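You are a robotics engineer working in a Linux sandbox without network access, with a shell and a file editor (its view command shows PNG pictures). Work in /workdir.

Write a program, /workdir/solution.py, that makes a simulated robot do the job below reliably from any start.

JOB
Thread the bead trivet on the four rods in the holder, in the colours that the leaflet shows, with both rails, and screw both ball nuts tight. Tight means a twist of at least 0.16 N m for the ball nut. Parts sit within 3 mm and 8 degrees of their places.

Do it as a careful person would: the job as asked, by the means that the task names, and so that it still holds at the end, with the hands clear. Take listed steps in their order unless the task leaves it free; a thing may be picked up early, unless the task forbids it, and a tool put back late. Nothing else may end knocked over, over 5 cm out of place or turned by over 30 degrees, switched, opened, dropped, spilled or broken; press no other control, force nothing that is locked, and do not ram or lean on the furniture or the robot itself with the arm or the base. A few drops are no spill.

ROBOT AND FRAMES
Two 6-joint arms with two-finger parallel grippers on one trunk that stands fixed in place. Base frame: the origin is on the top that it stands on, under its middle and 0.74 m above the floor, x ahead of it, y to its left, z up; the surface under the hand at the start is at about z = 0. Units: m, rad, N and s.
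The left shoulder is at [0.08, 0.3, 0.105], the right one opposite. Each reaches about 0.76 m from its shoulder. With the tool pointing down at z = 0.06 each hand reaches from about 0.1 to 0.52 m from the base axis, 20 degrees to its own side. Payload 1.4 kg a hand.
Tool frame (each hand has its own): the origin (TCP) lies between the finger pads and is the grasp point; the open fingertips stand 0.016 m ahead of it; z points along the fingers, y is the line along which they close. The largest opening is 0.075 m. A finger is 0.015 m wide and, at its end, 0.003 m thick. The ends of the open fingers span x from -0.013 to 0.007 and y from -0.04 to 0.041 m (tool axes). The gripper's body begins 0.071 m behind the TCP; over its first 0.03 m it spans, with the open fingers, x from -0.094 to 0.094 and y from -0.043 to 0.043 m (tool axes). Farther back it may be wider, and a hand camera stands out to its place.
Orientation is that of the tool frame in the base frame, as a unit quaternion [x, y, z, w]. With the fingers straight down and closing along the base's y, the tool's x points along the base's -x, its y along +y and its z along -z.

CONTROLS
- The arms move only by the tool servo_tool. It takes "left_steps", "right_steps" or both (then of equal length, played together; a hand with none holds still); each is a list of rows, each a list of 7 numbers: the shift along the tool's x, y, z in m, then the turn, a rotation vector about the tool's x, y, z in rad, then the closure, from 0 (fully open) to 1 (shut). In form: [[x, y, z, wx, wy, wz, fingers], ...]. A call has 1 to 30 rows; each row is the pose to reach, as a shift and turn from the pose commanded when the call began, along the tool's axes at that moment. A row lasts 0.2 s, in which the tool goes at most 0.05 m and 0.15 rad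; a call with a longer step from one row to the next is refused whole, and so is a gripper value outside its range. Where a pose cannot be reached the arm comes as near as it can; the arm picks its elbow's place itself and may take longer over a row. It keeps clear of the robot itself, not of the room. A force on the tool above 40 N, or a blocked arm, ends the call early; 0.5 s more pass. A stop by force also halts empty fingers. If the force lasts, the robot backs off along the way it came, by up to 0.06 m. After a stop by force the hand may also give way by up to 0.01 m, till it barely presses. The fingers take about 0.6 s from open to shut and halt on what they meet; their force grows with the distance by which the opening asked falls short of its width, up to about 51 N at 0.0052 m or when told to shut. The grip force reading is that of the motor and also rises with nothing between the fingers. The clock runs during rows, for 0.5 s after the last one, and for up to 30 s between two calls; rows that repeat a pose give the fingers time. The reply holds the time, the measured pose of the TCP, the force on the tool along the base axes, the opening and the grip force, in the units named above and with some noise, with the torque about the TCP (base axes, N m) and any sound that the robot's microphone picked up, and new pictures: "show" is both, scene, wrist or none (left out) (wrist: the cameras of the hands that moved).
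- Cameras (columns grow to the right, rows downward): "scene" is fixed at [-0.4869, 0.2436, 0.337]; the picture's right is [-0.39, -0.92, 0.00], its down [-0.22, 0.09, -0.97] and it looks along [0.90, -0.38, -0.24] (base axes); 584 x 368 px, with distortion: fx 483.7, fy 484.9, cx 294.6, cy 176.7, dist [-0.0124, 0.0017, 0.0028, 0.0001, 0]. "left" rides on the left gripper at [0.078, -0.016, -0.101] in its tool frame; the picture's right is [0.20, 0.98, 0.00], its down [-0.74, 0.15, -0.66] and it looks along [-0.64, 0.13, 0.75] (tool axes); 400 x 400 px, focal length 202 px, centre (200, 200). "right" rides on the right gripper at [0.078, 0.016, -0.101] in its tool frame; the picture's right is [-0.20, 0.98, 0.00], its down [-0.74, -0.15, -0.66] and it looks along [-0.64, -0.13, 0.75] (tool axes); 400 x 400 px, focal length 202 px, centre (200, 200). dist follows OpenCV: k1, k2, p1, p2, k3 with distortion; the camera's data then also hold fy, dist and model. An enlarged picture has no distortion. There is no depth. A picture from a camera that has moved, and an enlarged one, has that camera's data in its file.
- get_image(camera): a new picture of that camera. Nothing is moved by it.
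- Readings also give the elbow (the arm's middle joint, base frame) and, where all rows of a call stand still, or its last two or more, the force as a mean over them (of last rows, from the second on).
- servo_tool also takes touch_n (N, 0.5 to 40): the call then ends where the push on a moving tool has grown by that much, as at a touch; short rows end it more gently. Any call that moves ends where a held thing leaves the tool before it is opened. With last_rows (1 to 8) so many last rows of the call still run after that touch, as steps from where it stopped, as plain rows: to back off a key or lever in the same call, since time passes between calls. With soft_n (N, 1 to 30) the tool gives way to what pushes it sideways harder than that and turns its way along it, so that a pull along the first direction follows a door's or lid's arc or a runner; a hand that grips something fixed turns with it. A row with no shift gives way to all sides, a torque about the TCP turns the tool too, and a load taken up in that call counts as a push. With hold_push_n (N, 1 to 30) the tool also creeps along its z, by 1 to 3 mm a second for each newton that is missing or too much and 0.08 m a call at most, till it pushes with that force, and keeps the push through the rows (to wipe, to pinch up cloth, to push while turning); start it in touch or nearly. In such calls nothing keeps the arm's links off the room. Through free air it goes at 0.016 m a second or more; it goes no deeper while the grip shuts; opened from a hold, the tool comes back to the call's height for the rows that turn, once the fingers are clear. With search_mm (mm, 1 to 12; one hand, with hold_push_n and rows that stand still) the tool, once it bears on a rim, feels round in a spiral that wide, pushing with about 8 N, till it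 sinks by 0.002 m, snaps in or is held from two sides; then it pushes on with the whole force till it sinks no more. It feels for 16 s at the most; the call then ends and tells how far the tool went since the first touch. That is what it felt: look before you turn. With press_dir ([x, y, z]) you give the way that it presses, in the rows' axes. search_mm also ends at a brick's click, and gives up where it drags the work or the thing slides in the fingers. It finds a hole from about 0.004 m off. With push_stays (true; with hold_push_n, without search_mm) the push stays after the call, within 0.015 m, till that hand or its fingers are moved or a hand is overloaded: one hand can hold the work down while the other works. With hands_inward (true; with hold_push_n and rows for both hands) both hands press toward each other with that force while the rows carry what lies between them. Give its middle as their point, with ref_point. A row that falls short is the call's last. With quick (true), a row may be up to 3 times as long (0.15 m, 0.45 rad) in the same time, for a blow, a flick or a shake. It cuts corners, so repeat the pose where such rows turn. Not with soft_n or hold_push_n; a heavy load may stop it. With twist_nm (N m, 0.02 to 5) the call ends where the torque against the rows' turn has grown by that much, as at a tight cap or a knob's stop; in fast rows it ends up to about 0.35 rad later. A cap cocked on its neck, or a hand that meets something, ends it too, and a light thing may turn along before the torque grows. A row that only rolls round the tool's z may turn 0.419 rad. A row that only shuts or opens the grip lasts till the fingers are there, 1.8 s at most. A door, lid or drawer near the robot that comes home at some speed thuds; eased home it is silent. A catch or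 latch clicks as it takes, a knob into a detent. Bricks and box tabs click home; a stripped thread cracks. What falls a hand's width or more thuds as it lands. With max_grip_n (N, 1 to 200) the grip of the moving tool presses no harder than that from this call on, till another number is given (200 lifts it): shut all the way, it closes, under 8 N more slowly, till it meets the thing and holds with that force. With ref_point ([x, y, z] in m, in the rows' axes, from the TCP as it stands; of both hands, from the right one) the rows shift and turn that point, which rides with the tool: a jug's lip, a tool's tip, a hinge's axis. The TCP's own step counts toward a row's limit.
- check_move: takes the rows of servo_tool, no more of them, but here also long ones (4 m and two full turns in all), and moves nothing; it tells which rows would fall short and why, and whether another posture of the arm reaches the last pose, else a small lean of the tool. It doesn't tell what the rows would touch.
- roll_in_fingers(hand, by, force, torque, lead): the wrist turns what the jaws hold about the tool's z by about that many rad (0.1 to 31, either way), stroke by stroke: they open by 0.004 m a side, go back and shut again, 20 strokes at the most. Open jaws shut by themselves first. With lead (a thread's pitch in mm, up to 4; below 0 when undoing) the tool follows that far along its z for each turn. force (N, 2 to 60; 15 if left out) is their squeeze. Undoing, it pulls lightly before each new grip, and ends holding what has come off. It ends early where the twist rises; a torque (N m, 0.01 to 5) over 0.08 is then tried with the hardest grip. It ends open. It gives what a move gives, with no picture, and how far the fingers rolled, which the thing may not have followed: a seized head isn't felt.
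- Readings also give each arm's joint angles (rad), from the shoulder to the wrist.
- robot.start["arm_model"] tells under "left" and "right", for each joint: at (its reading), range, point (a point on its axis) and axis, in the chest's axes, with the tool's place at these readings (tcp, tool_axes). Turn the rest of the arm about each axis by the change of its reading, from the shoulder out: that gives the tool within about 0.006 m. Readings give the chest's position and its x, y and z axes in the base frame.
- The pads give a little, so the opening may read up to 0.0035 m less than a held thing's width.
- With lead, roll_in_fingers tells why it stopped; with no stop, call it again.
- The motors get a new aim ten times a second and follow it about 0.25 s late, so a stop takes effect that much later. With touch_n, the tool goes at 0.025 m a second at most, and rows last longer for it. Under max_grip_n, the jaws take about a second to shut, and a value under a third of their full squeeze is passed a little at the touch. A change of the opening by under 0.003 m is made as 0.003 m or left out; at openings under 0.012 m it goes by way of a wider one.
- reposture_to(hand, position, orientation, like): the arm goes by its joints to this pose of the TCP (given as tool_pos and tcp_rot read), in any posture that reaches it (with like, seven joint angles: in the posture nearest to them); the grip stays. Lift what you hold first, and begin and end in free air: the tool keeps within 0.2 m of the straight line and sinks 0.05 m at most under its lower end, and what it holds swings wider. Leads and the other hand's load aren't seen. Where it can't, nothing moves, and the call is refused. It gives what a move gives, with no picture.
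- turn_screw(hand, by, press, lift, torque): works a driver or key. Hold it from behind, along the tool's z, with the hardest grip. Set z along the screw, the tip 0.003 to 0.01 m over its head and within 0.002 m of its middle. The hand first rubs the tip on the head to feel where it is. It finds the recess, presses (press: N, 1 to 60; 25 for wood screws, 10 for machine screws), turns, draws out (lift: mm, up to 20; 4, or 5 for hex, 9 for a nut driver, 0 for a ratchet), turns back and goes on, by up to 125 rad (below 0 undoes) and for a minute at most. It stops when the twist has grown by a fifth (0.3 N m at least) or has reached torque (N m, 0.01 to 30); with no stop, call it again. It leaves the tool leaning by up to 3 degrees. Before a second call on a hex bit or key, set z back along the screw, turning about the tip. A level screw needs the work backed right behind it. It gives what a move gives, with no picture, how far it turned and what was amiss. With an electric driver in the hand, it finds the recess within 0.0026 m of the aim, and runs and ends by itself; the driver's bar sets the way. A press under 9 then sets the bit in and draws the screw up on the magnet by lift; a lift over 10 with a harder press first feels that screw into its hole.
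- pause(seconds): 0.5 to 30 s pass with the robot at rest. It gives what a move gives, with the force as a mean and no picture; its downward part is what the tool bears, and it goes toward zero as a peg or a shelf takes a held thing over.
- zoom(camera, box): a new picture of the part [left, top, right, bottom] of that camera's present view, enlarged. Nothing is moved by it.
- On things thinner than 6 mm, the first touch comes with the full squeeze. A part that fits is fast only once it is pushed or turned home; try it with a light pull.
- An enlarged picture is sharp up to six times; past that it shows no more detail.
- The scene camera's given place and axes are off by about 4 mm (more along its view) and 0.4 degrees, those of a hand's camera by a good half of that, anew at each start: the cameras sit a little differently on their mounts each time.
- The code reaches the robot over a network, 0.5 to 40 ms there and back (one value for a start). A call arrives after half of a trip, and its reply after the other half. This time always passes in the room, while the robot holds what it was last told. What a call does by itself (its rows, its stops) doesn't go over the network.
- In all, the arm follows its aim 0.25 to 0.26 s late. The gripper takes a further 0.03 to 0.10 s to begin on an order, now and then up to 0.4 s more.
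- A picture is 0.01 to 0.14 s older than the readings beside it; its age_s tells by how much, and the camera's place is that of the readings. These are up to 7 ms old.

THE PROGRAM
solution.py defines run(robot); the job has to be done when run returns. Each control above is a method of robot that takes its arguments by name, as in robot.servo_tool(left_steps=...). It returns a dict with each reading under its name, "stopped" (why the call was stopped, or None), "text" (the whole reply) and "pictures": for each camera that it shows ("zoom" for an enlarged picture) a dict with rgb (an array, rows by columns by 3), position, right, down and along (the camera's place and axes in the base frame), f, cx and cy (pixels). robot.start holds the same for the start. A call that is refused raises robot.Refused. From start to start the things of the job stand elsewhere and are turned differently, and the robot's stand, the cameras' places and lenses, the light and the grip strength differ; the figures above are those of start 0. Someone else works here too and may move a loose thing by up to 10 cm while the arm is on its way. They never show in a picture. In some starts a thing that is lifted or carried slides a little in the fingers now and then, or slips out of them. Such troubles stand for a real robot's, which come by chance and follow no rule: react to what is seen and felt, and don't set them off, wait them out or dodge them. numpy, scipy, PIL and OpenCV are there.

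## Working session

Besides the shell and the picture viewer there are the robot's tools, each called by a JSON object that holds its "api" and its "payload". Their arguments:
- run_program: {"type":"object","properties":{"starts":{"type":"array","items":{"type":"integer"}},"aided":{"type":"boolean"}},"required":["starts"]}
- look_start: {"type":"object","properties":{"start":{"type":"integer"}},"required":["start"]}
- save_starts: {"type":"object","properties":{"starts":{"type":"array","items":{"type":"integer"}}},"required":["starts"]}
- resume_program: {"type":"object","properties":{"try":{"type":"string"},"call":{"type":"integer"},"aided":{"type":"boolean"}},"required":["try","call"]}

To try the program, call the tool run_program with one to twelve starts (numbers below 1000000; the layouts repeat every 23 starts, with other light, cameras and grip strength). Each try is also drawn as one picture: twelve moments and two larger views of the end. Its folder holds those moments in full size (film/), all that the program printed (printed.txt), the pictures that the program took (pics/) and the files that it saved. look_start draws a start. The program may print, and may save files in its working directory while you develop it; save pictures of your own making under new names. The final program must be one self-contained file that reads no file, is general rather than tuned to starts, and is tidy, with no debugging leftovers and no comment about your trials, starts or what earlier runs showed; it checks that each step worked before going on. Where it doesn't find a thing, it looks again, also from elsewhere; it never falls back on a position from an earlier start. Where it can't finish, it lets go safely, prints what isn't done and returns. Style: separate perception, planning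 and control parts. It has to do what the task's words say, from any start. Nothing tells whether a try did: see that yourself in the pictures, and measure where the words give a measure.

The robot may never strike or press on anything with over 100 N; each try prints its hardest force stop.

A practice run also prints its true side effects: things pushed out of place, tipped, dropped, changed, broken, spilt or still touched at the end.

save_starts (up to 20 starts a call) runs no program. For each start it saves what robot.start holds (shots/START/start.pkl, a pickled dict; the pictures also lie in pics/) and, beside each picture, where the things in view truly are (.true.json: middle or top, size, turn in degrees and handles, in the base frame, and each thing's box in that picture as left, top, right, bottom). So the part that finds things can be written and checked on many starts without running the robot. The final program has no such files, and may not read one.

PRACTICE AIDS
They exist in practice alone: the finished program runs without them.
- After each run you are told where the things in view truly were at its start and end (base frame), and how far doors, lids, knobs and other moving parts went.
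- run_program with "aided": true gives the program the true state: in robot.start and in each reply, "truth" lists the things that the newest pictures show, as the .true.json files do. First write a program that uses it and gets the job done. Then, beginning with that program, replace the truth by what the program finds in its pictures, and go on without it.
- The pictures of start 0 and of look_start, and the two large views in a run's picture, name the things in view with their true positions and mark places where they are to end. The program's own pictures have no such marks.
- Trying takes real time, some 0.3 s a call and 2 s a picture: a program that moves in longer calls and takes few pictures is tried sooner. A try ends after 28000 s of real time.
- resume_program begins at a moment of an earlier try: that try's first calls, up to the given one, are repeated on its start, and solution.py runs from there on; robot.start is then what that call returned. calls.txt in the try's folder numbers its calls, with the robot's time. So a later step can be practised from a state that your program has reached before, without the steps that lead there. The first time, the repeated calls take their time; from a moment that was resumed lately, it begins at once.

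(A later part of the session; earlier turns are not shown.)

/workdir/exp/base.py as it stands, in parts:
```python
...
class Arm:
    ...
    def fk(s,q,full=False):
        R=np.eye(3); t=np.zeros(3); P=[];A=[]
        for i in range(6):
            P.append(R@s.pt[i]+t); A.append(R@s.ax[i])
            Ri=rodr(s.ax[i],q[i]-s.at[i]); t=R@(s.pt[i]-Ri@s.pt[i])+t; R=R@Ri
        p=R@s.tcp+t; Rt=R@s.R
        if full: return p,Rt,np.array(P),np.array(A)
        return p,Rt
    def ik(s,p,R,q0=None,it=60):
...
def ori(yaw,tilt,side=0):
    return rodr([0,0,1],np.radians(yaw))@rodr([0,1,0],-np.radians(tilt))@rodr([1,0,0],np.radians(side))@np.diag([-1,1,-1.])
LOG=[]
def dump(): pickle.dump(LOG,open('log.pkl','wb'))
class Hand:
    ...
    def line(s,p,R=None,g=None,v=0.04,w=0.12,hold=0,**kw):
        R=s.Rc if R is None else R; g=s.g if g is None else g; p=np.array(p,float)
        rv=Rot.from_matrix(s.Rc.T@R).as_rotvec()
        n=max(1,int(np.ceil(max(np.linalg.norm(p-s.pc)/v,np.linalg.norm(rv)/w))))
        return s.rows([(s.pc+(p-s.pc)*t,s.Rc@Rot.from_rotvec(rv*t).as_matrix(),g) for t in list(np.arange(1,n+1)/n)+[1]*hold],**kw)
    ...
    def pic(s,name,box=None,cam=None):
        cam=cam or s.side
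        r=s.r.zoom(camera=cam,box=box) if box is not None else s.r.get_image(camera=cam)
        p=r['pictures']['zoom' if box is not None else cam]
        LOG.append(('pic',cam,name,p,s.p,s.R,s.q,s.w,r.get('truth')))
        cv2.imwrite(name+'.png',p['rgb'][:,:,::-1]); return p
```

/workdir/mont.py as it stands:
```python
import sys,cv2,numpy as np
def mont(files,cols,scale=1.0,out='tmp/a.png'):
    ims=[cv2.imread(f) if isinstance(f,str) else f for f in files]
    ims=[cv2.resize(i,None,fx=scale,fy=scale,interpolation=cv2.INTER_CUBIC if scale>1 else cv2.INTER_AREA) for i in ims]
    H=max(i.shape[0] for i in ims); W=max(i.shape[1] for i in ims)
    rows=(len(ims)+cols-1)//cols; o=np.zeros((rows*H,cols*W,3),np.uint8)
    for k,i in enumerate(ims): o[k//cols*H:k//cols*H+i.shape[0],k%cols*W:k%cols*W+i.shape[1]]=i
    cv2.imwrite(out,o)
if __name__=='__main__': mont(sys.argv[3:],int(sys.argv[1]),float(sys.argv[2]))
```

View /workdir/tmp/a.png

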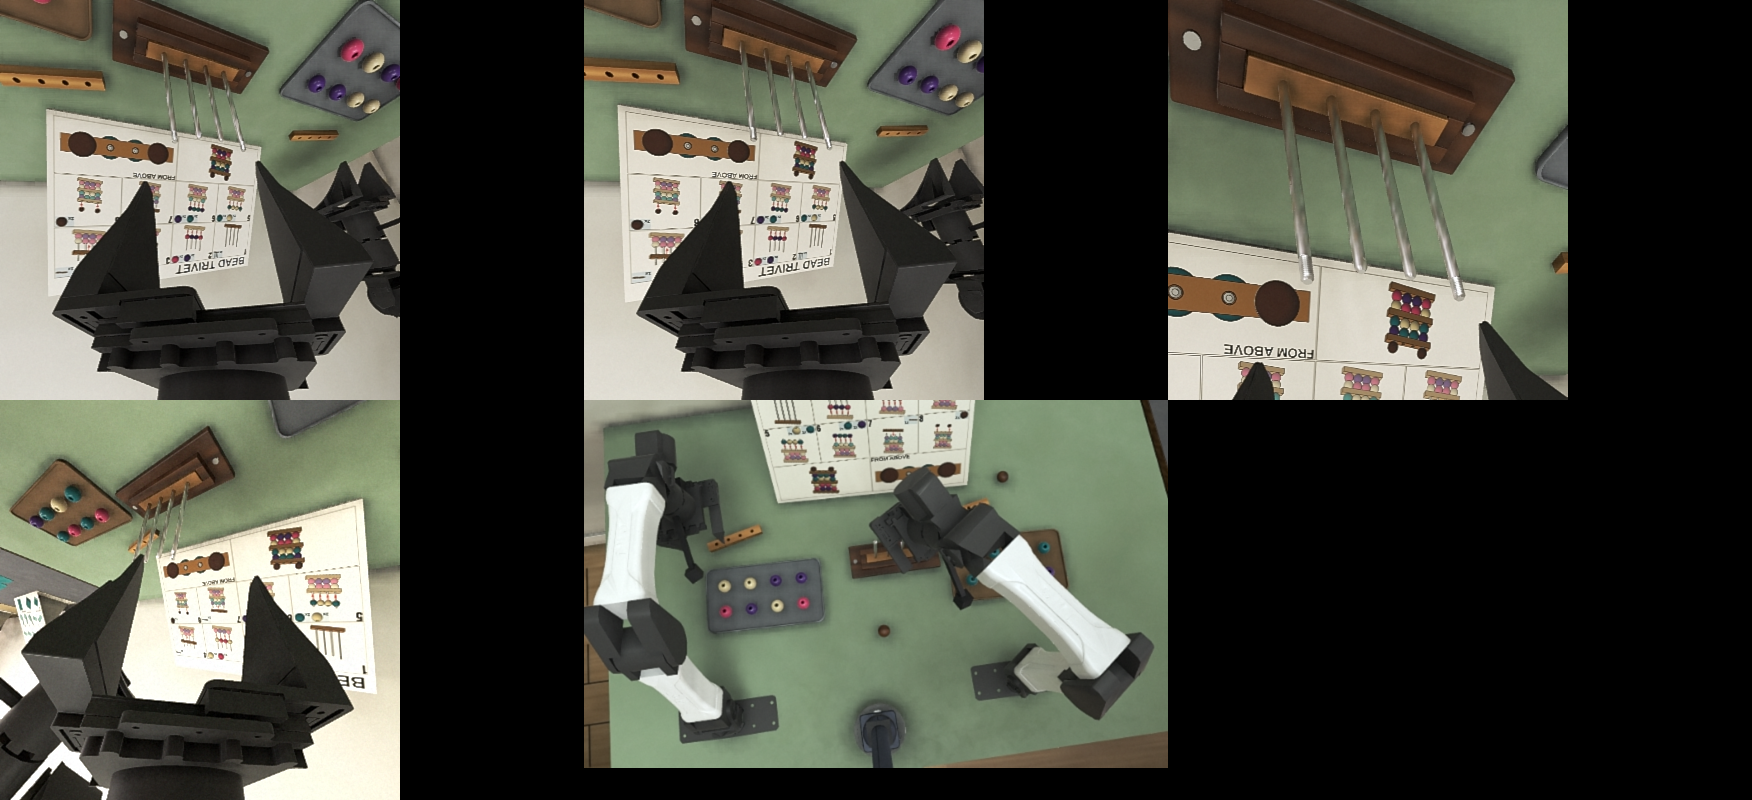

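```bash
cd /workdir; cat > tmp/j.py <<'E'
import sys; sys.path.insert(0,'exp')
from base import *
s=pickle.load(open('shots/14/start.pkl','rb'))
L=pickle.load(open(sys.argv[1]+'/log.pkl','rb'))
A={h:Arm(s['arm_model'][h]) for h in ['left','right']}
prev=None
for e in L:
    if e[0]!='move': continue
    _,h,pc,Rc,g,r=e
    q=np.array(r[h+'_joint angles'])[J]
    p,R=A[h].fk(q)
    qc,_,_=A[h].ik(pc,Rc,q)
    print(h[0],((qc-q)*1e3).round(0).astype(int), (q*1e3).round().astype(int), ((p-r[h+'_tool_pos'])*1e3).round(1))
E
python3 tmp/j.py runs/004_start14
```

```text
r [ 0 -1  1 -1  1 -2] [  10  454 1283 1428 1560   -3] [ 0.   0.1 -0.3]
r [  3  -6  21 -26 -15 -19] [  45 -141 1597 1176 1522  -91] [ 0.3  0.1 -0.2]
r [  7  14 -23 -12  15  12] [ 616 -136 1621 1155 1553  -17] [-0.   0.4  0.1]
r [ 13  12   9 -26  15  15] [ 618 -105 1646 1082 1557  -12] [-0.4  0.1 -0.1]
r [ 11  13   6 -12  14  11] [ 618 -103 1646 1068 1557  -10] [0.1 0.2 0. ]
r [  9  11   3 -12  13   9] [ 618  -98 1646 1068 1557  -10] [-0.1  0.3 -0.2]
r [  7  14   0 -11  12   7] [ 618  -98 1646 1066 1557  -10] [0.  0.2 0.2]
r [  7  12  -2 -10  11   5] [ 616  -93 1646 1065 1557  -10] [ 0.2 -0.1 -0. ]
r [  5  15  -5 -10  10   3] [ 616  -93 1646 1065 1557  -10] [ 0.2 -0.2 -0. ]
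r [  3  14  -8 -10   9   2] [ 616  -89 1646 1065 1557  -10] [-0.1  0.1 -0.3]
r [  5  11  -5 -10  10   3] [ 616  -89 1646 1065 1557  -10] [-0.1  0.2 -0.3]
r [  5   8  -2 -10  11   5] [ 618  -89 1646 1065 1557  -10] [-0.2  0.3 -0.2]
r [  7   5   0 -10  12   7] [ 618  -89 1646 1065 1557  -10] [-0.2  0.3 -0.3]
r [ 9  2  3 -9 13  9] [ 618  -89 1646 1065 1557  -10] [-0.1  0.2 -0.3]
r [11 -1  6 -9 14 11] [ 618  -89 1646 1065 1557  -10] [ 0.   0.1 -0.2]
r [10 -2  9 -9 13 10] [ 621  -91 1646 1065 1559   -7] [ 0.2 -0.4  0.5]
r [ 9  0  7 -9 14  8] [ 625  -91 1646 1065 1560   -3] [-0.1 -0.3  0.2]
r [10  3  5 -9 15 11] [ 627  -91 1646 1065 1560   -3] [-0.2 -0.   0.2]
r [10  3  3 -9 15 10] [ 630  -89 1646 1065 1562    0] [ 0.1 -0.4 -0.1]
r [ 11   5   1 -10  14  11] [ 632  -89 1646 1065 1564    2] [ 0.1 -0.5 -0.1]
r [ 11   7  -1 -10  15  12] [ 635  -89 1646 1065 1564    3] [ 0.  -0.1 -0.1]
r [ 10  10  -3 -10  15  11] [ 639  -89 1646 1065 1566    7] [-0.  -0.1 -0.2]
r [  7   7  -1 -10  13   8] [ 639  -89 1646 1065 1566    7] [-0.1 -0.1 -0.2]
r [  4   5   1 -10  12   6] [ 639  -89 1646 1065 1566    7] [-0.2  0.  -0.2]
r [ 3  3  3 -9 11  3] [ 637  -89 1646 1065 1566    7] [-0.2 -0.1 -0.2]
r [ 2  1  5 -9  9  1] [ 635  -89 1646 1065 1566    7] [ 0.2 -0.  -0.1]
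r [-1 -2  7 -9  8 -2] [ 635  -89 1646 1065 1566    7] [ 0.   0.2 -0.1]
r [-3 -4  9 -9  6 -4] [ 634  -89 1646 1065 1566    7] [ 0.1  0.2 -0.1]
r [-3 -3  4 -5  6 -2] [ 634  -89 1646 1065 1566    5] [ 0.1 -0.  -0.2]
r [-3 -2 -1 -1  6 -2] [ 634  -89 1646 1065 1566    5] [ 0.1 -0.  -0.2]
r [-3 -1 -6  3  6 -2] [ 634  -89 1646 1065 1566    5] [ 0.1  0.1 -0.2]
r [ -3   0 -11   7   6  -2] [ 634  -89 1646 1065 1566    5] [ 0.1  0.1 -0.3]
r [ -3   1 -16  11   6  -2] [ 634  -89 1646 1065 1566    5] [-0.   0.1 -0.4]
r [ -1   2 -19  12   6  -2] [ 632  -89 1644 1068 1566    5] [ 0.3 -0.4 -0.1]
r [ -1   1 -12   6   6  -2] [ 632  -89 1642 1070 1566    5] [ 0.2 -0.4  0.3]
r [-1  0 -7  4  6 -2] [ 632  -89 1642 1068 1566    5] [ 0.5 -0.2  0.4]
r [-1 -1 -2  0  6 -2] [ 632  -89 1642 1068 1566    5] [ 0.5 -0.2  0.4]
r [-1 -2  3 -4  6 -2] [ 632  -89 1642 1068 1566    5] [ 0.4 -0.2  0.4]
r [-1 -3  8 -8  6 -2] [ 632  -89 1642 1068 1566    5] [ 0.4 -0.1  0.4]
r [ -1  -4  11 -12   6  -2] [ 632  -89 1644 1068 1566    5] [ 0.2 -0.3 -0.1]
l [  1  -5  18 -20  21  10] [ 403 -290 1712 1203 1578   38] [0.1 0.  0.1]
l [  9   8 -26  -5 -11 -15] [ 787   14 1487 1141 1543  -52] [ 0.4  0.2 -0.2]
```

```bash
cd /workdir; cat > exp/e2.py <<'E'
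def run(robot):
    h=Hand(robot,'right'); l=Hand(robot,'left')
    n=0
    def at(H,r,az,z,yaw,tilt,side=0):
        b=np.array([0.06,0.3 if H.side=='left' else -0.3,0])
        p=b+[r*np.cos(np.radians(az)),r*np.sin(np.radians(az)),z]
        R=ori(yaw,tilt,side)
        q,e,m=H.arm.ik(p,R,H.q)
        if e>1e-3 or m<0: print('skip',r,az,z,yaw,tilt,side,q); return False
        H.line(p,R,hold=1); return True
    P=[(0.22,0,0.15,0,0),(0.28,0,0.10,0,0),(0.25,0,0.1,40,0),(0.25,0,0.1,-40,0),(0.25,5,0.08,80,0),(0.25,5,0.08,80,20),(0.25,-5,0.08,-80,20),
       (0.2,0,0.12,0,30),(0.22,0,0.1,0,0,20),(0.22,0,0.1,0,0,-20),(0.2,30,0.16,30,5),(0.22,45,0.2,45,20),(0.3,40,0.2,40,30),(0.3,38,0.2,70,30),(0.3,38,0.2,0,30),(0.2,60,0.16,60,5),(0.34,25,0.2,90,40),(0.2,20,0.2,20,20)]
    for H,sg in((h,1),(l,-1)):
        for k,a in enumerate(P):
            a=list(a)+[0]
            if at(H,a[0],a[1]*sg,a[2],a[3]*sg,a[4],a[5]*sg): H.pic(f'{H.side[0]}{k}')
        at(H,0.2,0,0.17,0,10)
    at(h,0.33,38,0.19,38,30)
    h.pic('z0');
    for k,b in enumerate([[130,110,200,180],[190,110,260,180],[120,0,270,150]]): h.pic(f'z{k+1}',b)
    at(h,0.27,5,0.17,5,10)
    at(h,0.27,5,0.06,5,10); h.pic('z4'); h.pic('z5',[150,100,250,200])
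    h.line(h.pc,g=1,hold=3); h.pic('z6'); h.pic('z7',[150,130,250,230])
    dump()
E
cat exp/base.py exp/e2.py > solution.py
```

```text
(no output)
```

{"api": "run_program", "payload": {"starts": [14], "aided": true}}

```text
start 14: the program ran to its end; ended at 98 s after 86 calls; force stops 0; side effects: none; picture: runs/005_start14/film.png
truly, at the start (base frame, m): trivet bead middle [0.32, -0.344, 0.015], turned -92.0 degrees; trivet bead middle [0.274, 0.231, 0.015], turned -92.0 degrees; trivet bead middle [0.325, 0.121, 0.015], turned -92.0 degrees; trivet bead middle [0.324, -0.236, 0.015], turned -92.0 degrees; trivet bead middle [0.328, 0.229, 0.015], turned -92.0 degrees; trivet bead middle [0.276, 0.285, 0.015], turned -92.0 degrees; trivet bead middle [0.271, 0.123, 0.015], turned -92.0 degrees; trivet bead middle [0.268, -0.288, 0.015], turned -92.0 degrees; trivet rail middle [0.434, 0.255, 0.007], turned -77.0 degrees; trivet bead middle [0.318, -0.398, 0.015], turned -92.0 degrees; trivet bead middle [0.273, 0.177, 0.015], turned -92.0 degrees; trivet bead middle [0.33, 0.283, 0.015], turned -92.0 degrees; trivet bead middle [0.322, -0.29, 0.015], turned -92.0 degrees; trivet bead middle [0.264, -0.396, 0.015], turned -92.0 degrees; trivet bead middle [0.27, -0.234, 0.015], turned -92.0 degrees; trivet bead middle [0.266, -0.342, 0.015], turned -92.0 degrees
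truly, at the end (base frame, m): trivet bead middle [0.32, -0.344, 0.015], turned -92.0 degrees; trivet bead middle [0.274, 0.231, 0.015], turned -92.0 degrees; trivet bead middle [0.325, 0.121, 0.015], turned -92.0 degrees; trivet bead middle [0.324, -0.236, 0.015], turned -92.0 degrees; trivet bead middle [0.328, 0.229, 0.015], turned -92.0 degrees; trivet bead middle [0.276, 0.285, 0.015], turned -92.0 degrees; trivet bead middle [0.271, 0.123, 0.015], turned -92.0 degrees; trivet bead middle [0.268, -0.288, 0.015], turned -92.0 degrees; trivet rail middle [0.434, 0.255, 0.007], turned -77.0 degrees; trivet bead middle [0.318, -0.398, 0.015], turned -92.0 degrees; trivet bead middle [0.273, 0.177, 0.015], turned -92.0 degrees; trivet bead middle [0.33, 0.283, 0.015], turned -92.0 degrees; trivet bead middle [0.322, -0.29, 0.015], turned -92.0 degrees; trivet bead middle [0.264, -0.396, 0.015], turned -92.0 degrees; trivet bead middle [0.27, -0.234, 0.015], turned -92.0 degrees; trivet bead middle [0.266, -0.342, 0.015], turned -92.0 degrees
```

```bash
cd /workdir; cat runs/005_start14/printed.txt; python3 mont.py 4 1.1 runs/005_start14/z{0,1,2,3,4,5,6,7}.png; cp tmp/a.png tmp/b.png;  python3 mont.py 6 0.7 runs/005_start14/r{0..17}.png
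```

```text
(no output)
```

View /workdir/tmp/b.png

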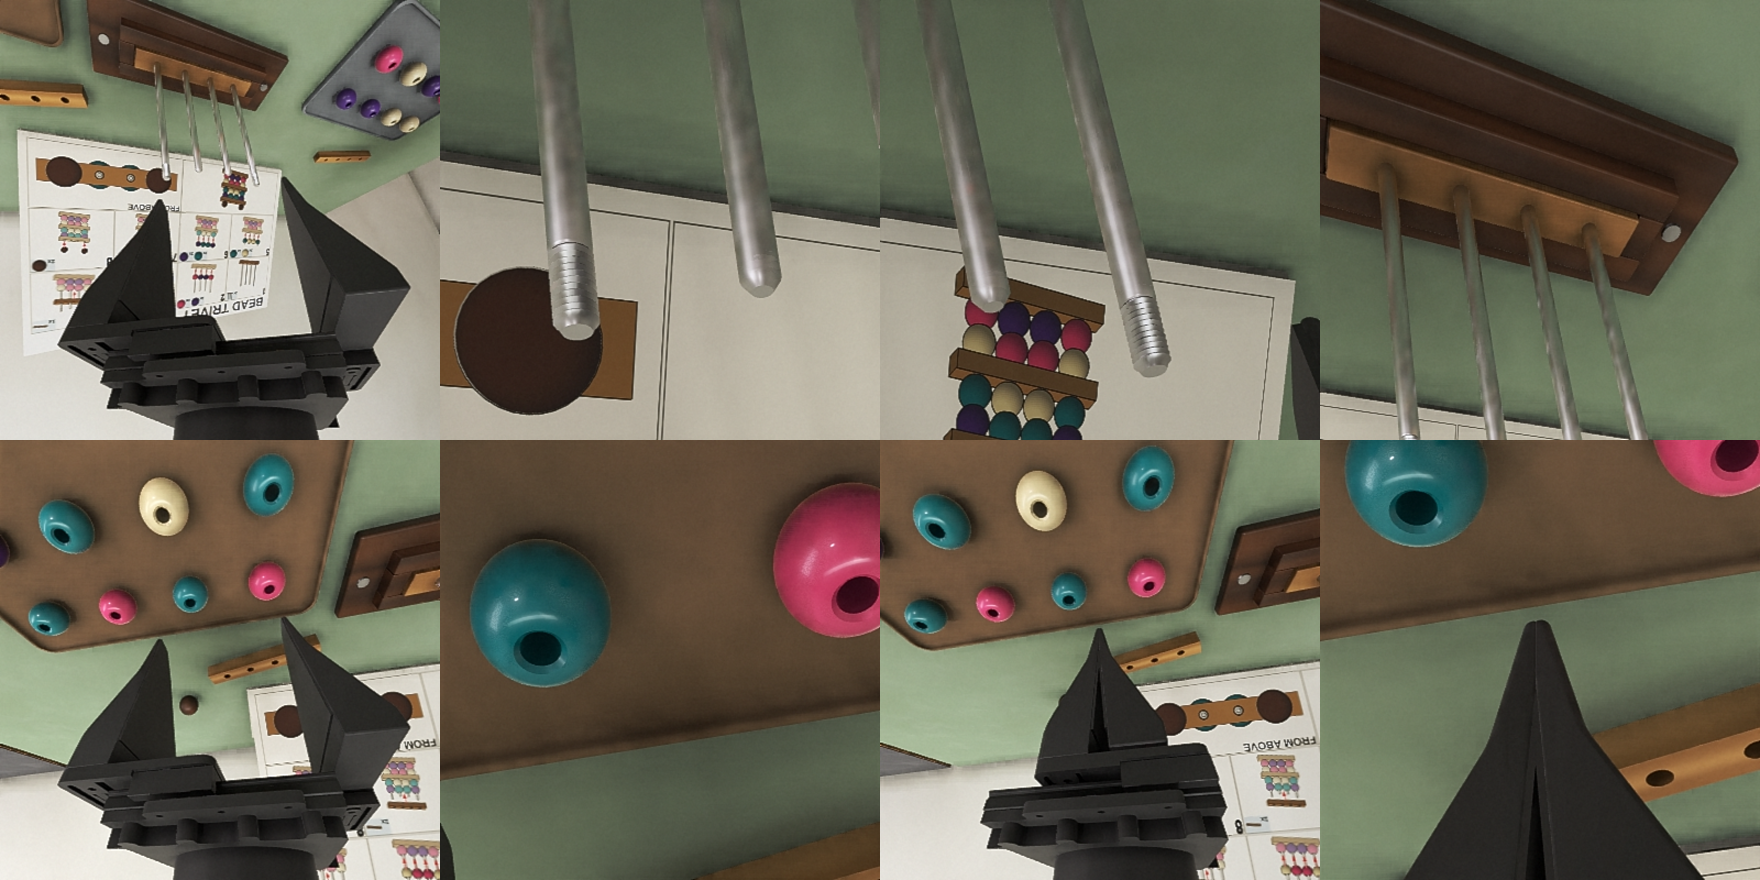

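View /workdir/tmp/a.png

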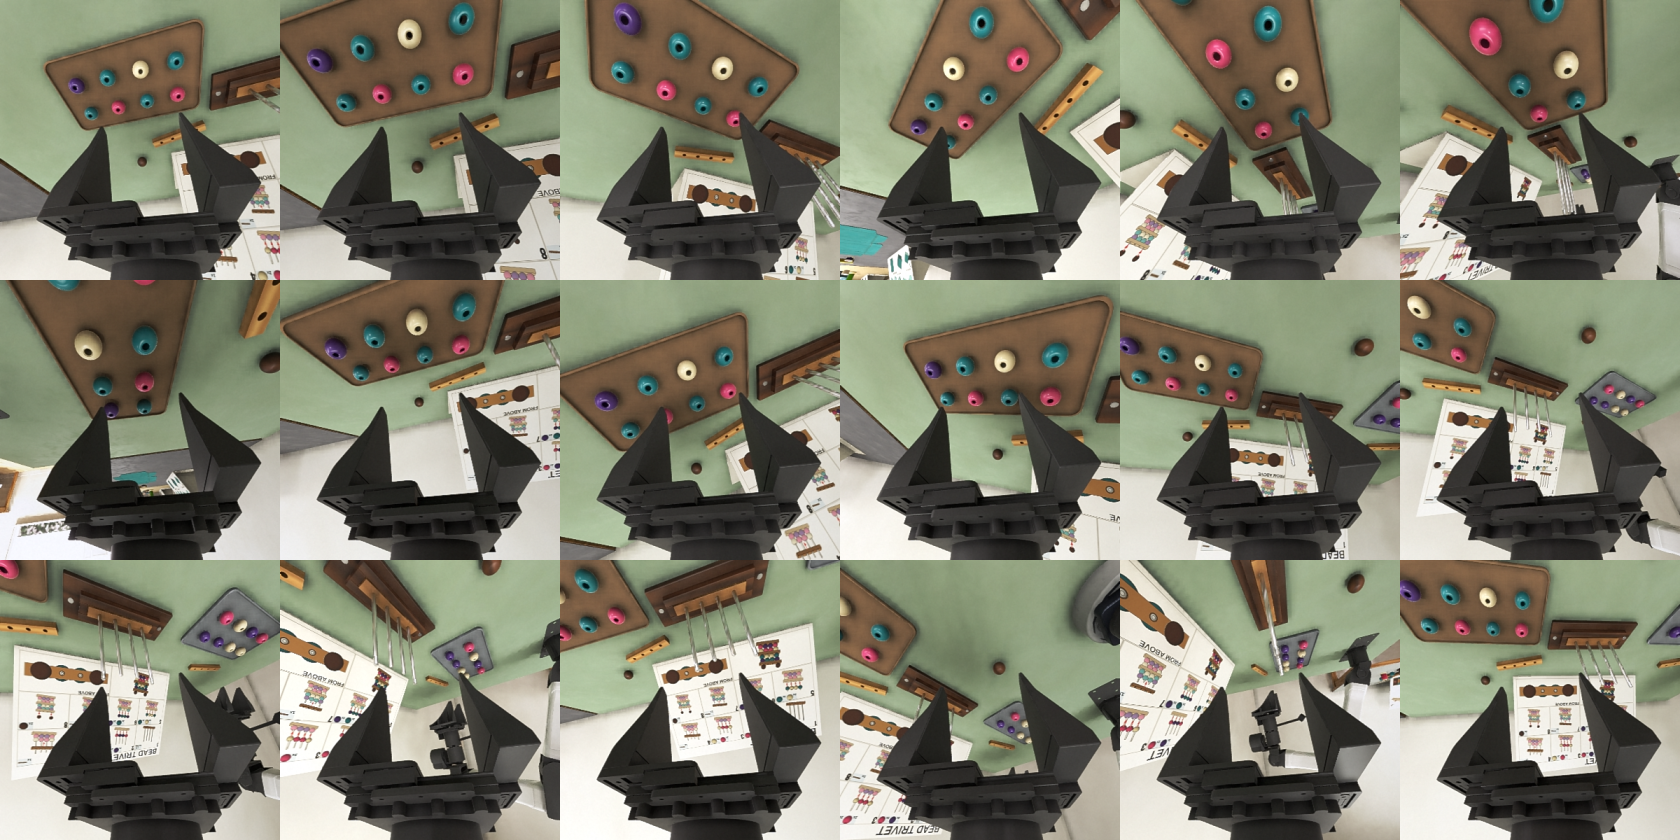

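```bash
cd /workdir; python3 -c "import matplotlib; print(matplotlib.__version__)"; pip list 2>/dev/null | head -30; which gcc g++ cc; python3 - <<'E'
import cv2
from mont import mont
mont([f'shots/{i}/pics/000_{c}.png' for i in range(20) for c in ['left','right']],8,0.55)
E
```

```text
Traceback (most recent call last):
  File "<string>", line 1, in <module>
    import matplotlib; print(matplotlib.__version__)
    ^^^^^^^^^^^^^^^^^
ModuleNotFoundError: No module named 'matplotlib'
which: no gcc in (/usr/local/sbin:/usr/local/bin:/usr/sbin:/usr/bin:/sbin:/bin)
which: no g++ in (/usr/local/sbin:/usr/local/bin:/usr/sbin:/usr/bin:/sbin:/bin)
which: no cc in (/usr/local/sbin:/usr/local/bin:/usr/sbin:/usr/bin:/sbin:/bin)
```

View /workdir/tmp/a.png

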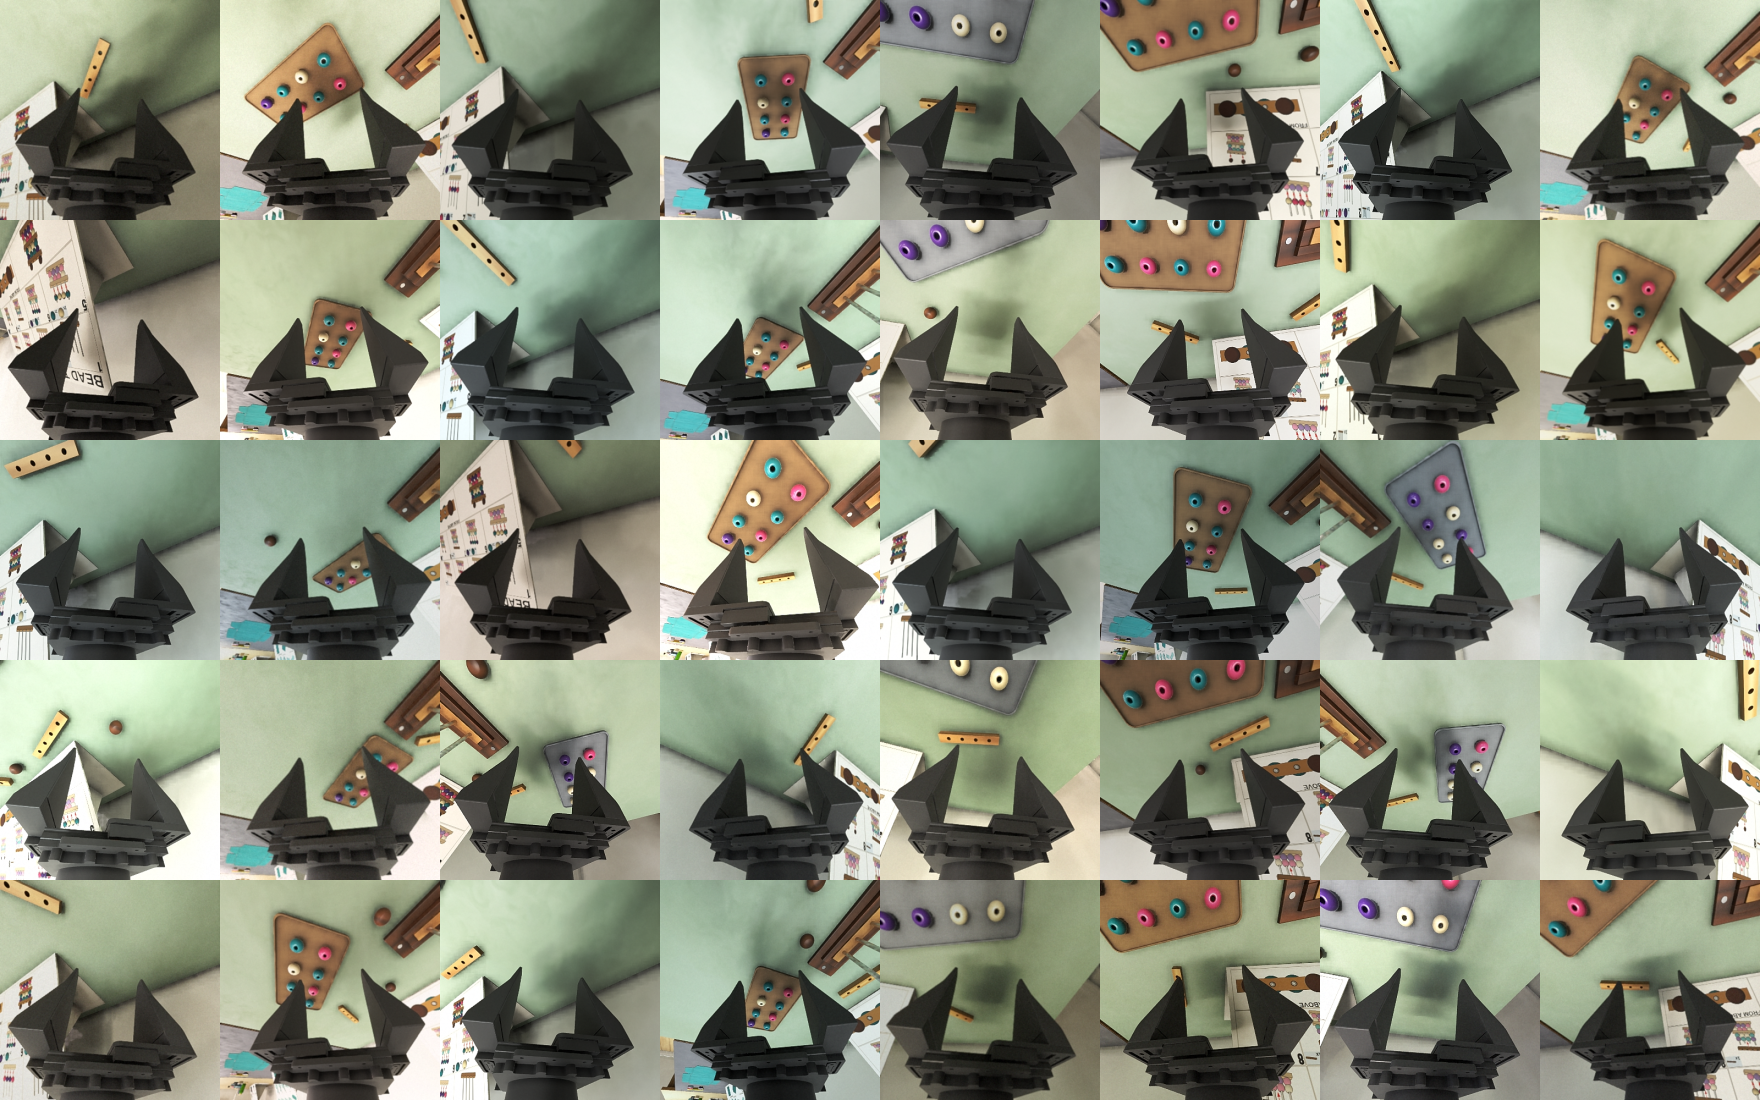

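```bash
cd /workdir; cat > tmp/err.py <<'E'
import sys; sys.path.insert(0,'exp')
from base import *
import json,glob
from scipy.optimize import least_squares
from scipy import ndimage as ndi
def rays(p,uv):
    d=np.stack([(uv[...,0]-p['cx'])/p['f'],(uv[...,1]-p['cy'])/p['f'],np.ones(uv.shape[:-1])],-1); return d/np.linalg.norm(d,axis=-1,keepdims=True)
def pix(p,d): return np.stack([d[...,0]/d[...,2]*p['f']+p['cx'],d[...,1]/d[...,2]*p['f']+p['cy']],-1)
def fit(p,img,d,a):
    for it in range(3):
        e1=np.cross(d,[0,1,0]); e1/=np.linalg.norm(e1); e2=np.cross(d,e1)
        th=np.linspace(0,2*np.pi,48,endpoint=False); w=[0.35,0.2,0.12][it]; rr=a*np.linspace(1-w,1+w,31)
        D=np.cos(rr)[None,:,None]*d+np.sin(rr)[None,:,None]*(np.cos(th)[:,None,None]*e1+np.sin(th)[:,None,None]*e2)
        uv=(pix(p,D)-0.5).astype(np.float32)
        v=cv2.remap(img,uv[...,0],uv[...,1],cv2.INTER_LINEAR)
        g=np.linalg.norm(ndi.gaussian_filter1d(v,1.2,axis=1,order=1,mode='nearest'),axis=2)
        r=rr[g.argmax(1)]
        A=np.c_[np.cos(th),np.sin(th),np.ones(48)]; W=np.ones(48)
        for k in range(10):
            x=np.linalg.lstsq(A*W[:,None],r*W,rcond=None)[0]; res=r-A@x; W=1/np.sqrt(1+(res/(0.03*a))**2)
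        d=d+x[0]*e1+x[1]*e2; d/=np.linalg.norm(d); a=x[2]
    return d,a,np.mean(np.abs(res)<0.06*a)
def blobs(p):
    rgb=p['rgb']; hsv=cv2.cvtColor(rgb,cv2.COLOR_RGB2HSV).astype(int); H,S,V=hsv[...,0],hsv[...,1],hsv[...,2]
    lab=cv2.cvtColor(rgb.astype(np.float32)/255,cv2.COLOR_RGB2Lab); lab[...,0]*=0.5
    out=[]
    for c,m in dict(pink=(H>160)&(S>100)&(V>80),purple=(H>120)&(H<150)&(S>90)&(V>30),teal=(H>82)&(H<105)&(S>110)&(V>35),cream=(H>15)&(H<32)&(S>35)&(S<120)&(V>150)).items():
        n,l,st,ce=cv2.connectedComponentsWithStats(ndi.binary_fill_holes(m).astype(np.uint8))
        for k in range(1,n):
            if st[k,4]<40 or st[k,4]>4000 or st[k,0]<2 or st[k,1]<2 or st[k,0]+st[k,2]>397: continue
            d=rays(p,ce[k]+0.5); a=np.sqrt(st[k,4]/np.pi*d[2]**3)/p['f']
            d,a,s=fit(p,lab,d,a)
            if s>0.75: out.append((c,d,a))
    return out
def truth(start):
    B=set()
    for f in glob.glob(f'shots/{start}/pics/*.true.json'):
        for t in json.load(open(f))['things']:
            if t['name']=='trivet bead': B.add(tuple(t['centre']))
    return np.array(sorted(B))
if __name__=='__main__':
  B=np.vstack([truth(14),[0.327,0.175,0.015]])
  L=pickle.load(open('runs/005_start14/log.pkl','rb')); res=[]
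  for e in L:
    if e[0]!='pic' or e[3]['f']>210: continue
    _,cam,name,p,tp,tR,q,w,tr=e
    Rc=np.c_[p['right'],p['down'],p['along']]; Rc=Rot.from_matrix(Rc).as_matrix()
    bl=blobs(p)
    X=np.array([p['position']+Rc@d*0.0125/np.sin(a) for c,d,a in bl])
    if len(X)<4: continue
    dist=np.linalg.norm(X[:,None]-B[None],axis=2); j=dist.argmin(1); ok=dist.min(1)<0.03
    if ok.sum()<5: print(name,'few',ok.sum()); continue
    D=np.array([b[1] for b in bl])[ok]; Y=B[j[ok]]
    def f(x):
        R=Rot.from_rotvec(x[:3]).as_matrix()@Rc; v=(Y-p['position']-x[3:])@R
        return (v/np.linalg.norm(v,axis=1)[:,None]-D).ravel()*200
    o=least_squares(f,np.zeros(6),loss='soft_l1',f_scale=0.5); x=o.x
    dR=Rot.from_rotvec(x[:3]).as_matrix()
    tcp=p['position']+x[3:]+dR@(tp-p['position'])
    rad=np.median([np.sin(b[2]) for b,k in zip(bl,ok) if k]*np.linalg.norm(Y-p['position']-x[3:],axis=1))
    print(name,ok.sum(),'rms %.2f'%np.sqrt(np.mean(o.fun**2)*3),'rot base',np.degrees(x[:3]).round(1),'tool',np.degrees(tR.T@x[:3]).round(1),'dcam',(x[3:]*1e3).round(1),'dtcp',((tcp-tp)*1e3).round(1),'r %.2f'%(rad*1e3),q.round(2))
    res.append((cam,q,tp,tR,p,D,Y))
  pickle.dump(res,open('tmp/obs14.pkl','wb'))
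E
python3 tmp/err.py
```

```text
r0 8 rms 0.07 rot base [ 0.6 -0.9 -4. ] tool [-0.6 -0.9  4. ] dcam [-0.4  4.2  1. ] dtcp [-0.1 -0.3  2. ] r 12.37 [ 0.01 -0.02  1.74  1.42  1.56  0.  ]
r1 8 rms 0.09 rot base [ 0.6 -1.5 -4.1] tool [-0.6 -1.5  4.1] dcam [-3.1  5.  -0.2] dtcp [-1.8  0.5  1.6] r 12.39 [ 0.01  0.2   1.71  1.25  1.56 -0.  ]
r2 7 rms 0.08 rot base [ 0.7 -1.  -4.5] tool [ 0.1 -1.3  4.5] dcam [-7.4  2.3 -0.1] dtcp [-3.  -2.2  1.6] r 12.44 [ 0.09  0.07  1.85  1.23  1.56 -0.59]
r3 7 rms 0.08 rot base [ 0.4 -1.3 -3.8] tool [-1.1 -0.7  3.8] dcam [2.9 2.4 1.2] dtcp [ 0.8 -0.2  1.8] r 12.44 [-0.09  0.07  1.86  1.23  1.57  0.58]
r4 6 rms 0.13 rot base [ 1.3 -0.1 -4.5] tool [-0.2 -1.3  4.5] dcam [-8.3 -3.8  0.9] dtcp [-2.5 -4.2  2.6] r 12.48 [ 0.24  0.01  2.    1.14  1.57 -1.13]
r5 5 rms 0.08 rot base [ 0.3  0.3 -3.9] tool [ 0.9 -0.3  3.8] dcam [-9.8 -1.9  2.5] dtcp [-3.3 -4.3  2.7] r 12.54 [ 0.03 -0.09  2.07  1.1   1.25 -1.34]
r7 8 rms 0.08 rot base [ 2.7 -1.3 -3.4] tool [-0.5 -1.2  4.3] dcam [-2.5  4.2  1.9] dtcp [-2.9 -0.9  3.5] r 12.39 [ 0.   -0.61  2.3   0.92  1.58  0.01]
r8 7 rms 0.11 rot base [ 0.  -0.  -3.9] tool [-0.  -1.3  3.6] dcam [-1.4  2.9  2.2] dtcp [-0.4 -2.3  2.3] r 12.43 [-0.2   0.01  1.96  1.24  1.25 -0.21]
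r9 8 rms 0.08 rot base [ 1.1 -2.8 -4. ] tool [-1.  -1.3  4.7] dcam [-1.6  4.5 -3.4] dtcp [-0.8  0.6 -0.5] r 12.37 [0.21 0.01 1.95 1.24 1.9  0.21]
r10 7 rms 0.09 rot base [ 1.1 -0.9 -4.5] tool [-0.3 -1.3  4.5] dcam [-6.2  4.6  0.7] dtcp [-3.  -0.1  2.5] r 12.40 [ 0.52 -0.16  1.84  1.4   1.58  0.01]
r11 5 rms 0.18 rot base [ 1.8  0.7 -4.4] tool [-0.3 -0.8  4.7] dcam [-6.8  5.1  2.7] dtcp [-3.1  0.6  3.5] r 12.35 [ 0.78 -0.29  1.79  1.33  1.57  0.  ]
r12 6 rms 0.12 rot base [ 2.7  1.  -3.5] tool [-0.7 -1.   4.3] dcam [-7.   3.7  1.2] dtcp [-4.2 -0.   2.2] r 12.42 [ 0.71 -0.18  1.74  1.08  1.57  0.01]
r14 few 3
r15 few 3
r17 7 rms 0.07 rot base [ 2.3 -0.7 -3.9] tool [-0.4 -1.5  4.3] dcam [-5.6  4.2  1.1] dtcp [-3.4 -0.6  3.3] r 12.45 [ 0.34 -0.37  1.81  1.33  1.56 -0.01]
l0 8 rms 0.18 rot base [-1.6 -3.1  3.2] tool [ 1.6 -3.1 -3.2] dcam [-2.1 -2.2 -3.5] dtcp [ 2.1 -0.3  0.4] r 12.26 [ 0.01 -0.02  1.74  1.4   1.56  0.01]
l1 5 rms 0.30 rot base [-1.6 -3.5  3.3] tool [ 1.7 -3.5 -3.2] dcam [-4.3 -2.3 -3.7] dtcp [ 0.9 -0.7  0.6] r 12.30 [0.   0.19 1.72 1.25 1.56 0.01]
l2 6 rms 0.20 rot base [-1.4 -2.9  3.8] tool [-0.7 -3.1 -3.7] dcam [-7.1 -5.1 -3.3] dtcp [ 0.2 -2.6  1.2] r 12.31 [ 0.09  0.07  1.86  1.23  1.56 -0.59]
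l4 few 4
l5 6 rms 0.24 rot base [-0.8 -2.   3.2] tool [-2.8 -1.2 -2.4] dcam [-10.8  -3.3   1.5] dtcp [-2.7 -2.2  4.3] r 12.20 [ 0.03 -0.1   2.07  1.1   1.25 -1.34]
l7 5 rms 0.15 rot base [-2.8 -3.2  2.3] tool [ 1.3 -3.2 -3.4] dcam [-2.3 -2.3  1.2] dtcp [-0.7  0.3  7. ] r 12.27 [ 0.01 -0.61  2.3   0.92  1.59  0.02]
l8 8 rms 0.25 rot base [-0.6 -2.2  3.2] tool [ 0.6 -3.1 -2.3] dcam [-1.1 -0.8 -2.9] dtcp [3.5 2.7 0.4] r 12.26 [-0.21  0.01  1.96  1.24  1.25 -0.21]
l9 few 4
l10 8 rms 0.17 rot base [-2.3 -2.   3.4] tool [ 0.8 -2.8 -3.5] dcam [-5.3 -5.6 -3.2] dtcp [-0.6 -4.2  0.9] r 12.32 [ 0.51 -0.17  1.85  1.39  1.58  0.01]
l11 6 rms 0.15 rot base [-3.1 -0.7  2.7] tool [ 0.8 -2.7 -3. ] dcam [-9.6 -5.9 -0.9] dtcp [-5.8 -5.6  3.6] r 12.36 [ 0.78 -0.29  1.78  1.34  1.57 -0.01]
l12 few 3
l14 5 rms 0.13 rot base [-4.2 -1.3  2.3] tool [ 2.5 -1.3 -4. ] dcam [-5.  -5.4  5.6] dtcp [-4.5 -4.2  7.1] r 11.92 [ 0.76 -0.1   1.65  1.2   1.91  0.68]
l15 6 rms 0.19 rot base [-2.9 -0.8  3.2] tool [ 0.5 -2.9 -3.3] dcam [-13.1  -5.2  -3.9] dtcp [-8.2 -6.3  0.3] r 11.98 [ 1.04 -0.17  1.83  1.38  1.58  0.01]
l17 6 rms 0.14 rot base [-3.  -2.1  2.6] tool [ 1.  -3.1 -3.1] dcam [-5.7 -5.  -0.8] dtcp [-2.3 -3.4  4.5] r 12.41 [ 0.34 -0.37  1.8   1.34  1.56 -0.02]
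z4 7 rms 0.09 rot base [ 1.4 -0.6 -4. ] tool [-0.6 -0.8  4.1] dcam [-2.9  5.   1.8] dtcp [-2.7  0.4  2.6] r 12.40 [0.09 0.03 2.02 0.92 1.57 0.01]
z6 7 rms 0.04 rot base [ 1.4 -0.8 -3.9] tool [-0.7 -0.9  4.1] dcam [-2.3  4.8  1.3] dtcp [-1.9  0.3  2.3] r 12.37 [0.09 0.03 2.02 0.91 1.57 0.01]
```

```bash
cd /workdir; cat > tmp/err2.py <<'E'
import sys; sys.path.insert(0,'exp')
from base import *
from scipy.optimize import least_squares
obs=pickle.load(open('tmp/obs14.pkl','rb'))
s=pickle.load(open('shots/14/start.pkl','rb'))
for side in ['right','left']:
    arm=Arm(s['arm_model'][side]); O=[o for o in obs if o[0]==side]
    Bs=np.array(sorted({tuple(y) for o in O for y in o[6]}))
    pre=[]
    for cam,q,tp,tR,p,D,Y in O:
        pp,RR,P,A=arm.fk(q,True)
        Rc=Rot.from_matrix(np.c_[p['right'],p['down'],p['along']]).as_matrix()
        coms=[(P[1]+P[2])/2,(P[2]+P[3])/2,P[4],pp-RR[:,2]*0.1]; ms=[0.9,0.7,0.4,0.7]
        first=[0,0,1,2,3,3]
        tau=np.array([sum(m*np.cross(c-P[j],[0,0,-9.81])@A[j] for c,m in list(zip(coms,ms))[first[j]:]) for j in range(6)])
        pre.append((P,A,Rc,tau,[np.argmin(np.linalg.norm(Bs-y,axis=1)) for y in Y]))
    print(side,'cam in tool',np.mean([o[3].T@(o[4]['position']-o[2]) for o in O],0),np.std([o[3].T@(o[4]['position']-o[2]) for o in O],0))
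    print(np.mean([o[3].T@k[2] for o,k in zip(O,pre)],0))
    for name,sig in dict(tool=[1e-9]*6+[.1]*3+[.01]*3+[1e-9]*6+[1e-9]*3,joint=[.03]*6+[.1]*3+[.01]*3+[1e-9]*9,jbase=[.03]*6+[.1]*3+[.01]*3+[1e-9]*6+[.01]*3,flex=[.03]*6+[.1]*3+[.01]*3+[.02]*6+[1e-9]*3,all=[.03]*6+[.1]*3+[.01]*3+[.02]*6+[.01]*3).items():
        sig=np.r_[sig,[0.0003]*Bs.size]
        def f(z):
            x=z*sig; out=[]; B=Bs+x[21:].reshape(-1,3)*[1,1,0]
            for (cam,q,tp,tR,p,D,Y),(P,A,Rc,tau,idx) in zip(O,pre):
                dq=x[:6]+x[12:18]*tau
                Rt=Rot.from_rotvec(tR@x[6:9]).as_matrix()
                c=tp+Rt@(p['position']-tp)+tR@x[9:12]
                c=c+(np.cross(A,c-P)*dq[:,None]).sum(0)+x[18:21]
                R=Rot.from_rotvec(dq@A).as_matrix()@Rt@Rc
                v=(B[idx]-c)@R
                out.append(((v/np.linalg.norm(v,axis=1)[:,None]-D)*200/0.4).ravel())
            return np.r_[np.concatenate(out),z]
        o=least_squares(f,np.zeros(len(sig)),loss='soft_l1'); x=o.x*sig
        r=o.fun[:-len(sig)]*0.4
        print(name,'rms px %.2f'%np.sqrt(np.mean(r**2)*3),'dq',np.degrees(x[:6]).round(2),'rot',np.degrees(x[6:9]).round(2),'t',(x[9:12]*1e3).round(1),'flex',(x[12:18]*1e3).round(1),'b',(x[18:21]*1e3).round(1))
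E
python3 tmp/err2.py
```

```text
right cam in tool [ 0.0782  0.0169 -0.1   ] [0.0004 0.0002 0.0003]
[[-0.2025 -0.7384 -0.6433]
 [ 0.9793 -0.1524 -0.1333]
 [ 0.0003 -0.6569  0.7539]]
tool rms px 1.11 dq [ 0. -0.  0.  0.  0.  0.] rot [-0.55 -1.5   4.09] t [ 2.8  2.4 -2.8] flex [-0. -0.  0.  0.  0.  0.] b [ 0. -0. -0.]
joint rms px 1.03 dq [-0.22 -0.1   0.4  -0.72  0.21  0.47] rot [-0.72 -0.7   3.69] t [ 2.4  2.2 -4.6] flex [-0. -0. -0.  0.  0. -0.] b [ 0. -0. -0.]
jbase rms px 0.63 dq [ 0.29  0.49  0.17 -1.31 -0.34  0.2 ] rot [ 0.2  -0.46  4.33] t [ 2.6  3.4 -3.6] flex [-0. -0.  0. -0. -0.  0.] b [-3.3 -5.1  2.8]
flex rms px 0.72 dq [-0.29 -3.15  0.3  -1.58  0.15 15.23] rot [ -0.96   0.69 -10.95] t [-3.8 -8.6 -2.2] flex [ 0.   8.6  5.3 11.  24.  16.3] b [-0. -0.  0.]
all rms px 0.53 dq [ 0.23 -1.94 -1.07 -1.44 -0.39  6.08] rot [ 0.09  0.15 -1.54] t [ 0.5 -1.7 -4. ] flex [ 0.   5.9  9.2 -1.4 -1.3 16.5] b [-2.5 -4.8 -0.9]
left cam in tool [ 0.0783 -0.016  -0.1002] [0.0002 0.0002 0.0002]
[[ 0.2022 -0.7381 -0.6437]
 [ 0.9793  0.1528  0.1324]
 [ 0.0007 -0.6571  0.7538]]
tool rms px 2.28 dq [-0. -0. -0. -0. -0. -0.] rot [ 1.94 -2.26 -3.81] t [-4.4  0.8  3.1] flex [ 0.  0. -0. -0. -0. -0.] b [ 0.  0. -0.]
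joint rms px 1.35 dq [-0.19 -1.05  2.74 -3.23 -1.24  5.12] rot [ 0.09 -0.45  1.64] t [-5.5  3.6 -5.7] flex [-0.  0. -0. -0.  0.  0.] b [ 0. -0.  0.]
jbase rms px 0.65 dq [ 0.31  0.05 -0.04 -2.03 -0.81  0.99] rot [ 0.11 -0.48 -2.8 ] t [-2.5 -1.2 -3.6] flex [-0.  0. -0.  0. -0. -0.] b [-8.   5.2  0. ]
flex rms px 0.72 dq [-0.27 -3.25  2.13 -2.44 -1.01 12.56] rot [0.92 0.03 9.07] t [-7.7  8.2 -0.6] flex [ 0.  11.2 -1.2 19.4 43.7  1. ] b [-0.  0. -0.]
all rms px 0.61 dq [ 0.35 -1.33 -0.36 -1.68 -0.75  2.49] rot [ 0.44 -0.39 -1.24] t [-3.8  0.5 -5. ] flex [-0.   3.7  2.4 -2.8 -3.6  1.2] b [-6.4  4.5 -4.8]
```

```bash
cd /workdir; cat > exp/e3.py <<'E'
def run(robot):
    h=Hand(robot,'right'); l=Hand(robot,'left')
    def at(H,r,az,z,yaw,tilt,side=0,g=None):
        b=np.array([0.06,0.3 if H.side=='left' else -0.3,0])
        p=b+[r*np.cos(np.radians(az)),r*np.sin(np.radians(az)),z]
        R=ori(yaw,tilt,side)
        q,e,m=H.arm.ik(p,R,H.q)
        if e>1e-3 or m<0: print('skip',r,az,z,yaw,tilt,side,q); return False
        H.line(p,R,g=g,hold=1); return True
    def zz(H,name,X,size):
        p=H.pic(name)
        d=np.array(X)-p['position']; u=d@p['right']/(d@p['along'])*p['f']+200; v=d@p['down']/(d@p['along'])*p['f']+200
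        u=np.clip(u,size/2,400-size/2); v=np.clip(v,size/2,400-size/2)
        H.pic(name+'z',[int(u-size/2),int(v-size/2),int(u+size/2),int(v+size/2)])
    C=[0.345,-0.085,0.05]
    at(l,0.2,0,0.17,0,10); at(h,0.2,0,0.2,0,20)
    at(h,0.3,38,0.2,38,25); zz(h,'h0',C,190)
    at(h,0.3,42,0.19,0,20); zz(h,'h1',C,190)
    at(h,0.3,25,0.19,70,20); zz(h,'h2',C,190)
    at(h,0.2,25,0.2,25,20)
    at(h,0.3,0,0.12,0,15); at(h,0.38,7,0.07,7,15); zz(h,'rail',[0.42,-0.25,0.01],170)
    at(h,0.5,-3,0.06,-3,25); zz(h,'nut',[0.585,-0.34,0.01],100)
    at(h,0.3,0,0.15,0,20); at(h,0.2,0,0.2,0,20)
    at(l,0.2,-40,0.2,-40,20)
    at(l,0.4,-55,0.2,-50,30); zz(l,'h3',C,190)
    at(l,0.25,-55,0.2,-50,30); zz(l,'h4',C,120)
    at(l,0.25,-25,0.2,-15,30); l.pic('leaf0')
    at(l,0.18,-60,0.2,-90,40)
    at(h,0.28,52,0.17,0,0,g=0.66); zz(l,'g0',h.p+[0,0,0.06],200)
    LOG.append(('pose','g0',h.p,h.R,h.w))
    at(h,0.28,52,0.17,90,0,g=0.66); zz(l,'g1',h.p+[0,0,0.06],200)
    LOG.append(('pose','g1',h.p,h.R,h.w))
    at(h,0.28,52,0.17,90,0,g=0.0); zz(l,'g2',h.p+[0,0,0.06],200)
    LOG.append(('pose','g2',h.p,h.R,h.w))
    dump()
E
cat exp/base.py exp/e3.py > solution.py
```

```text
(no output)
```

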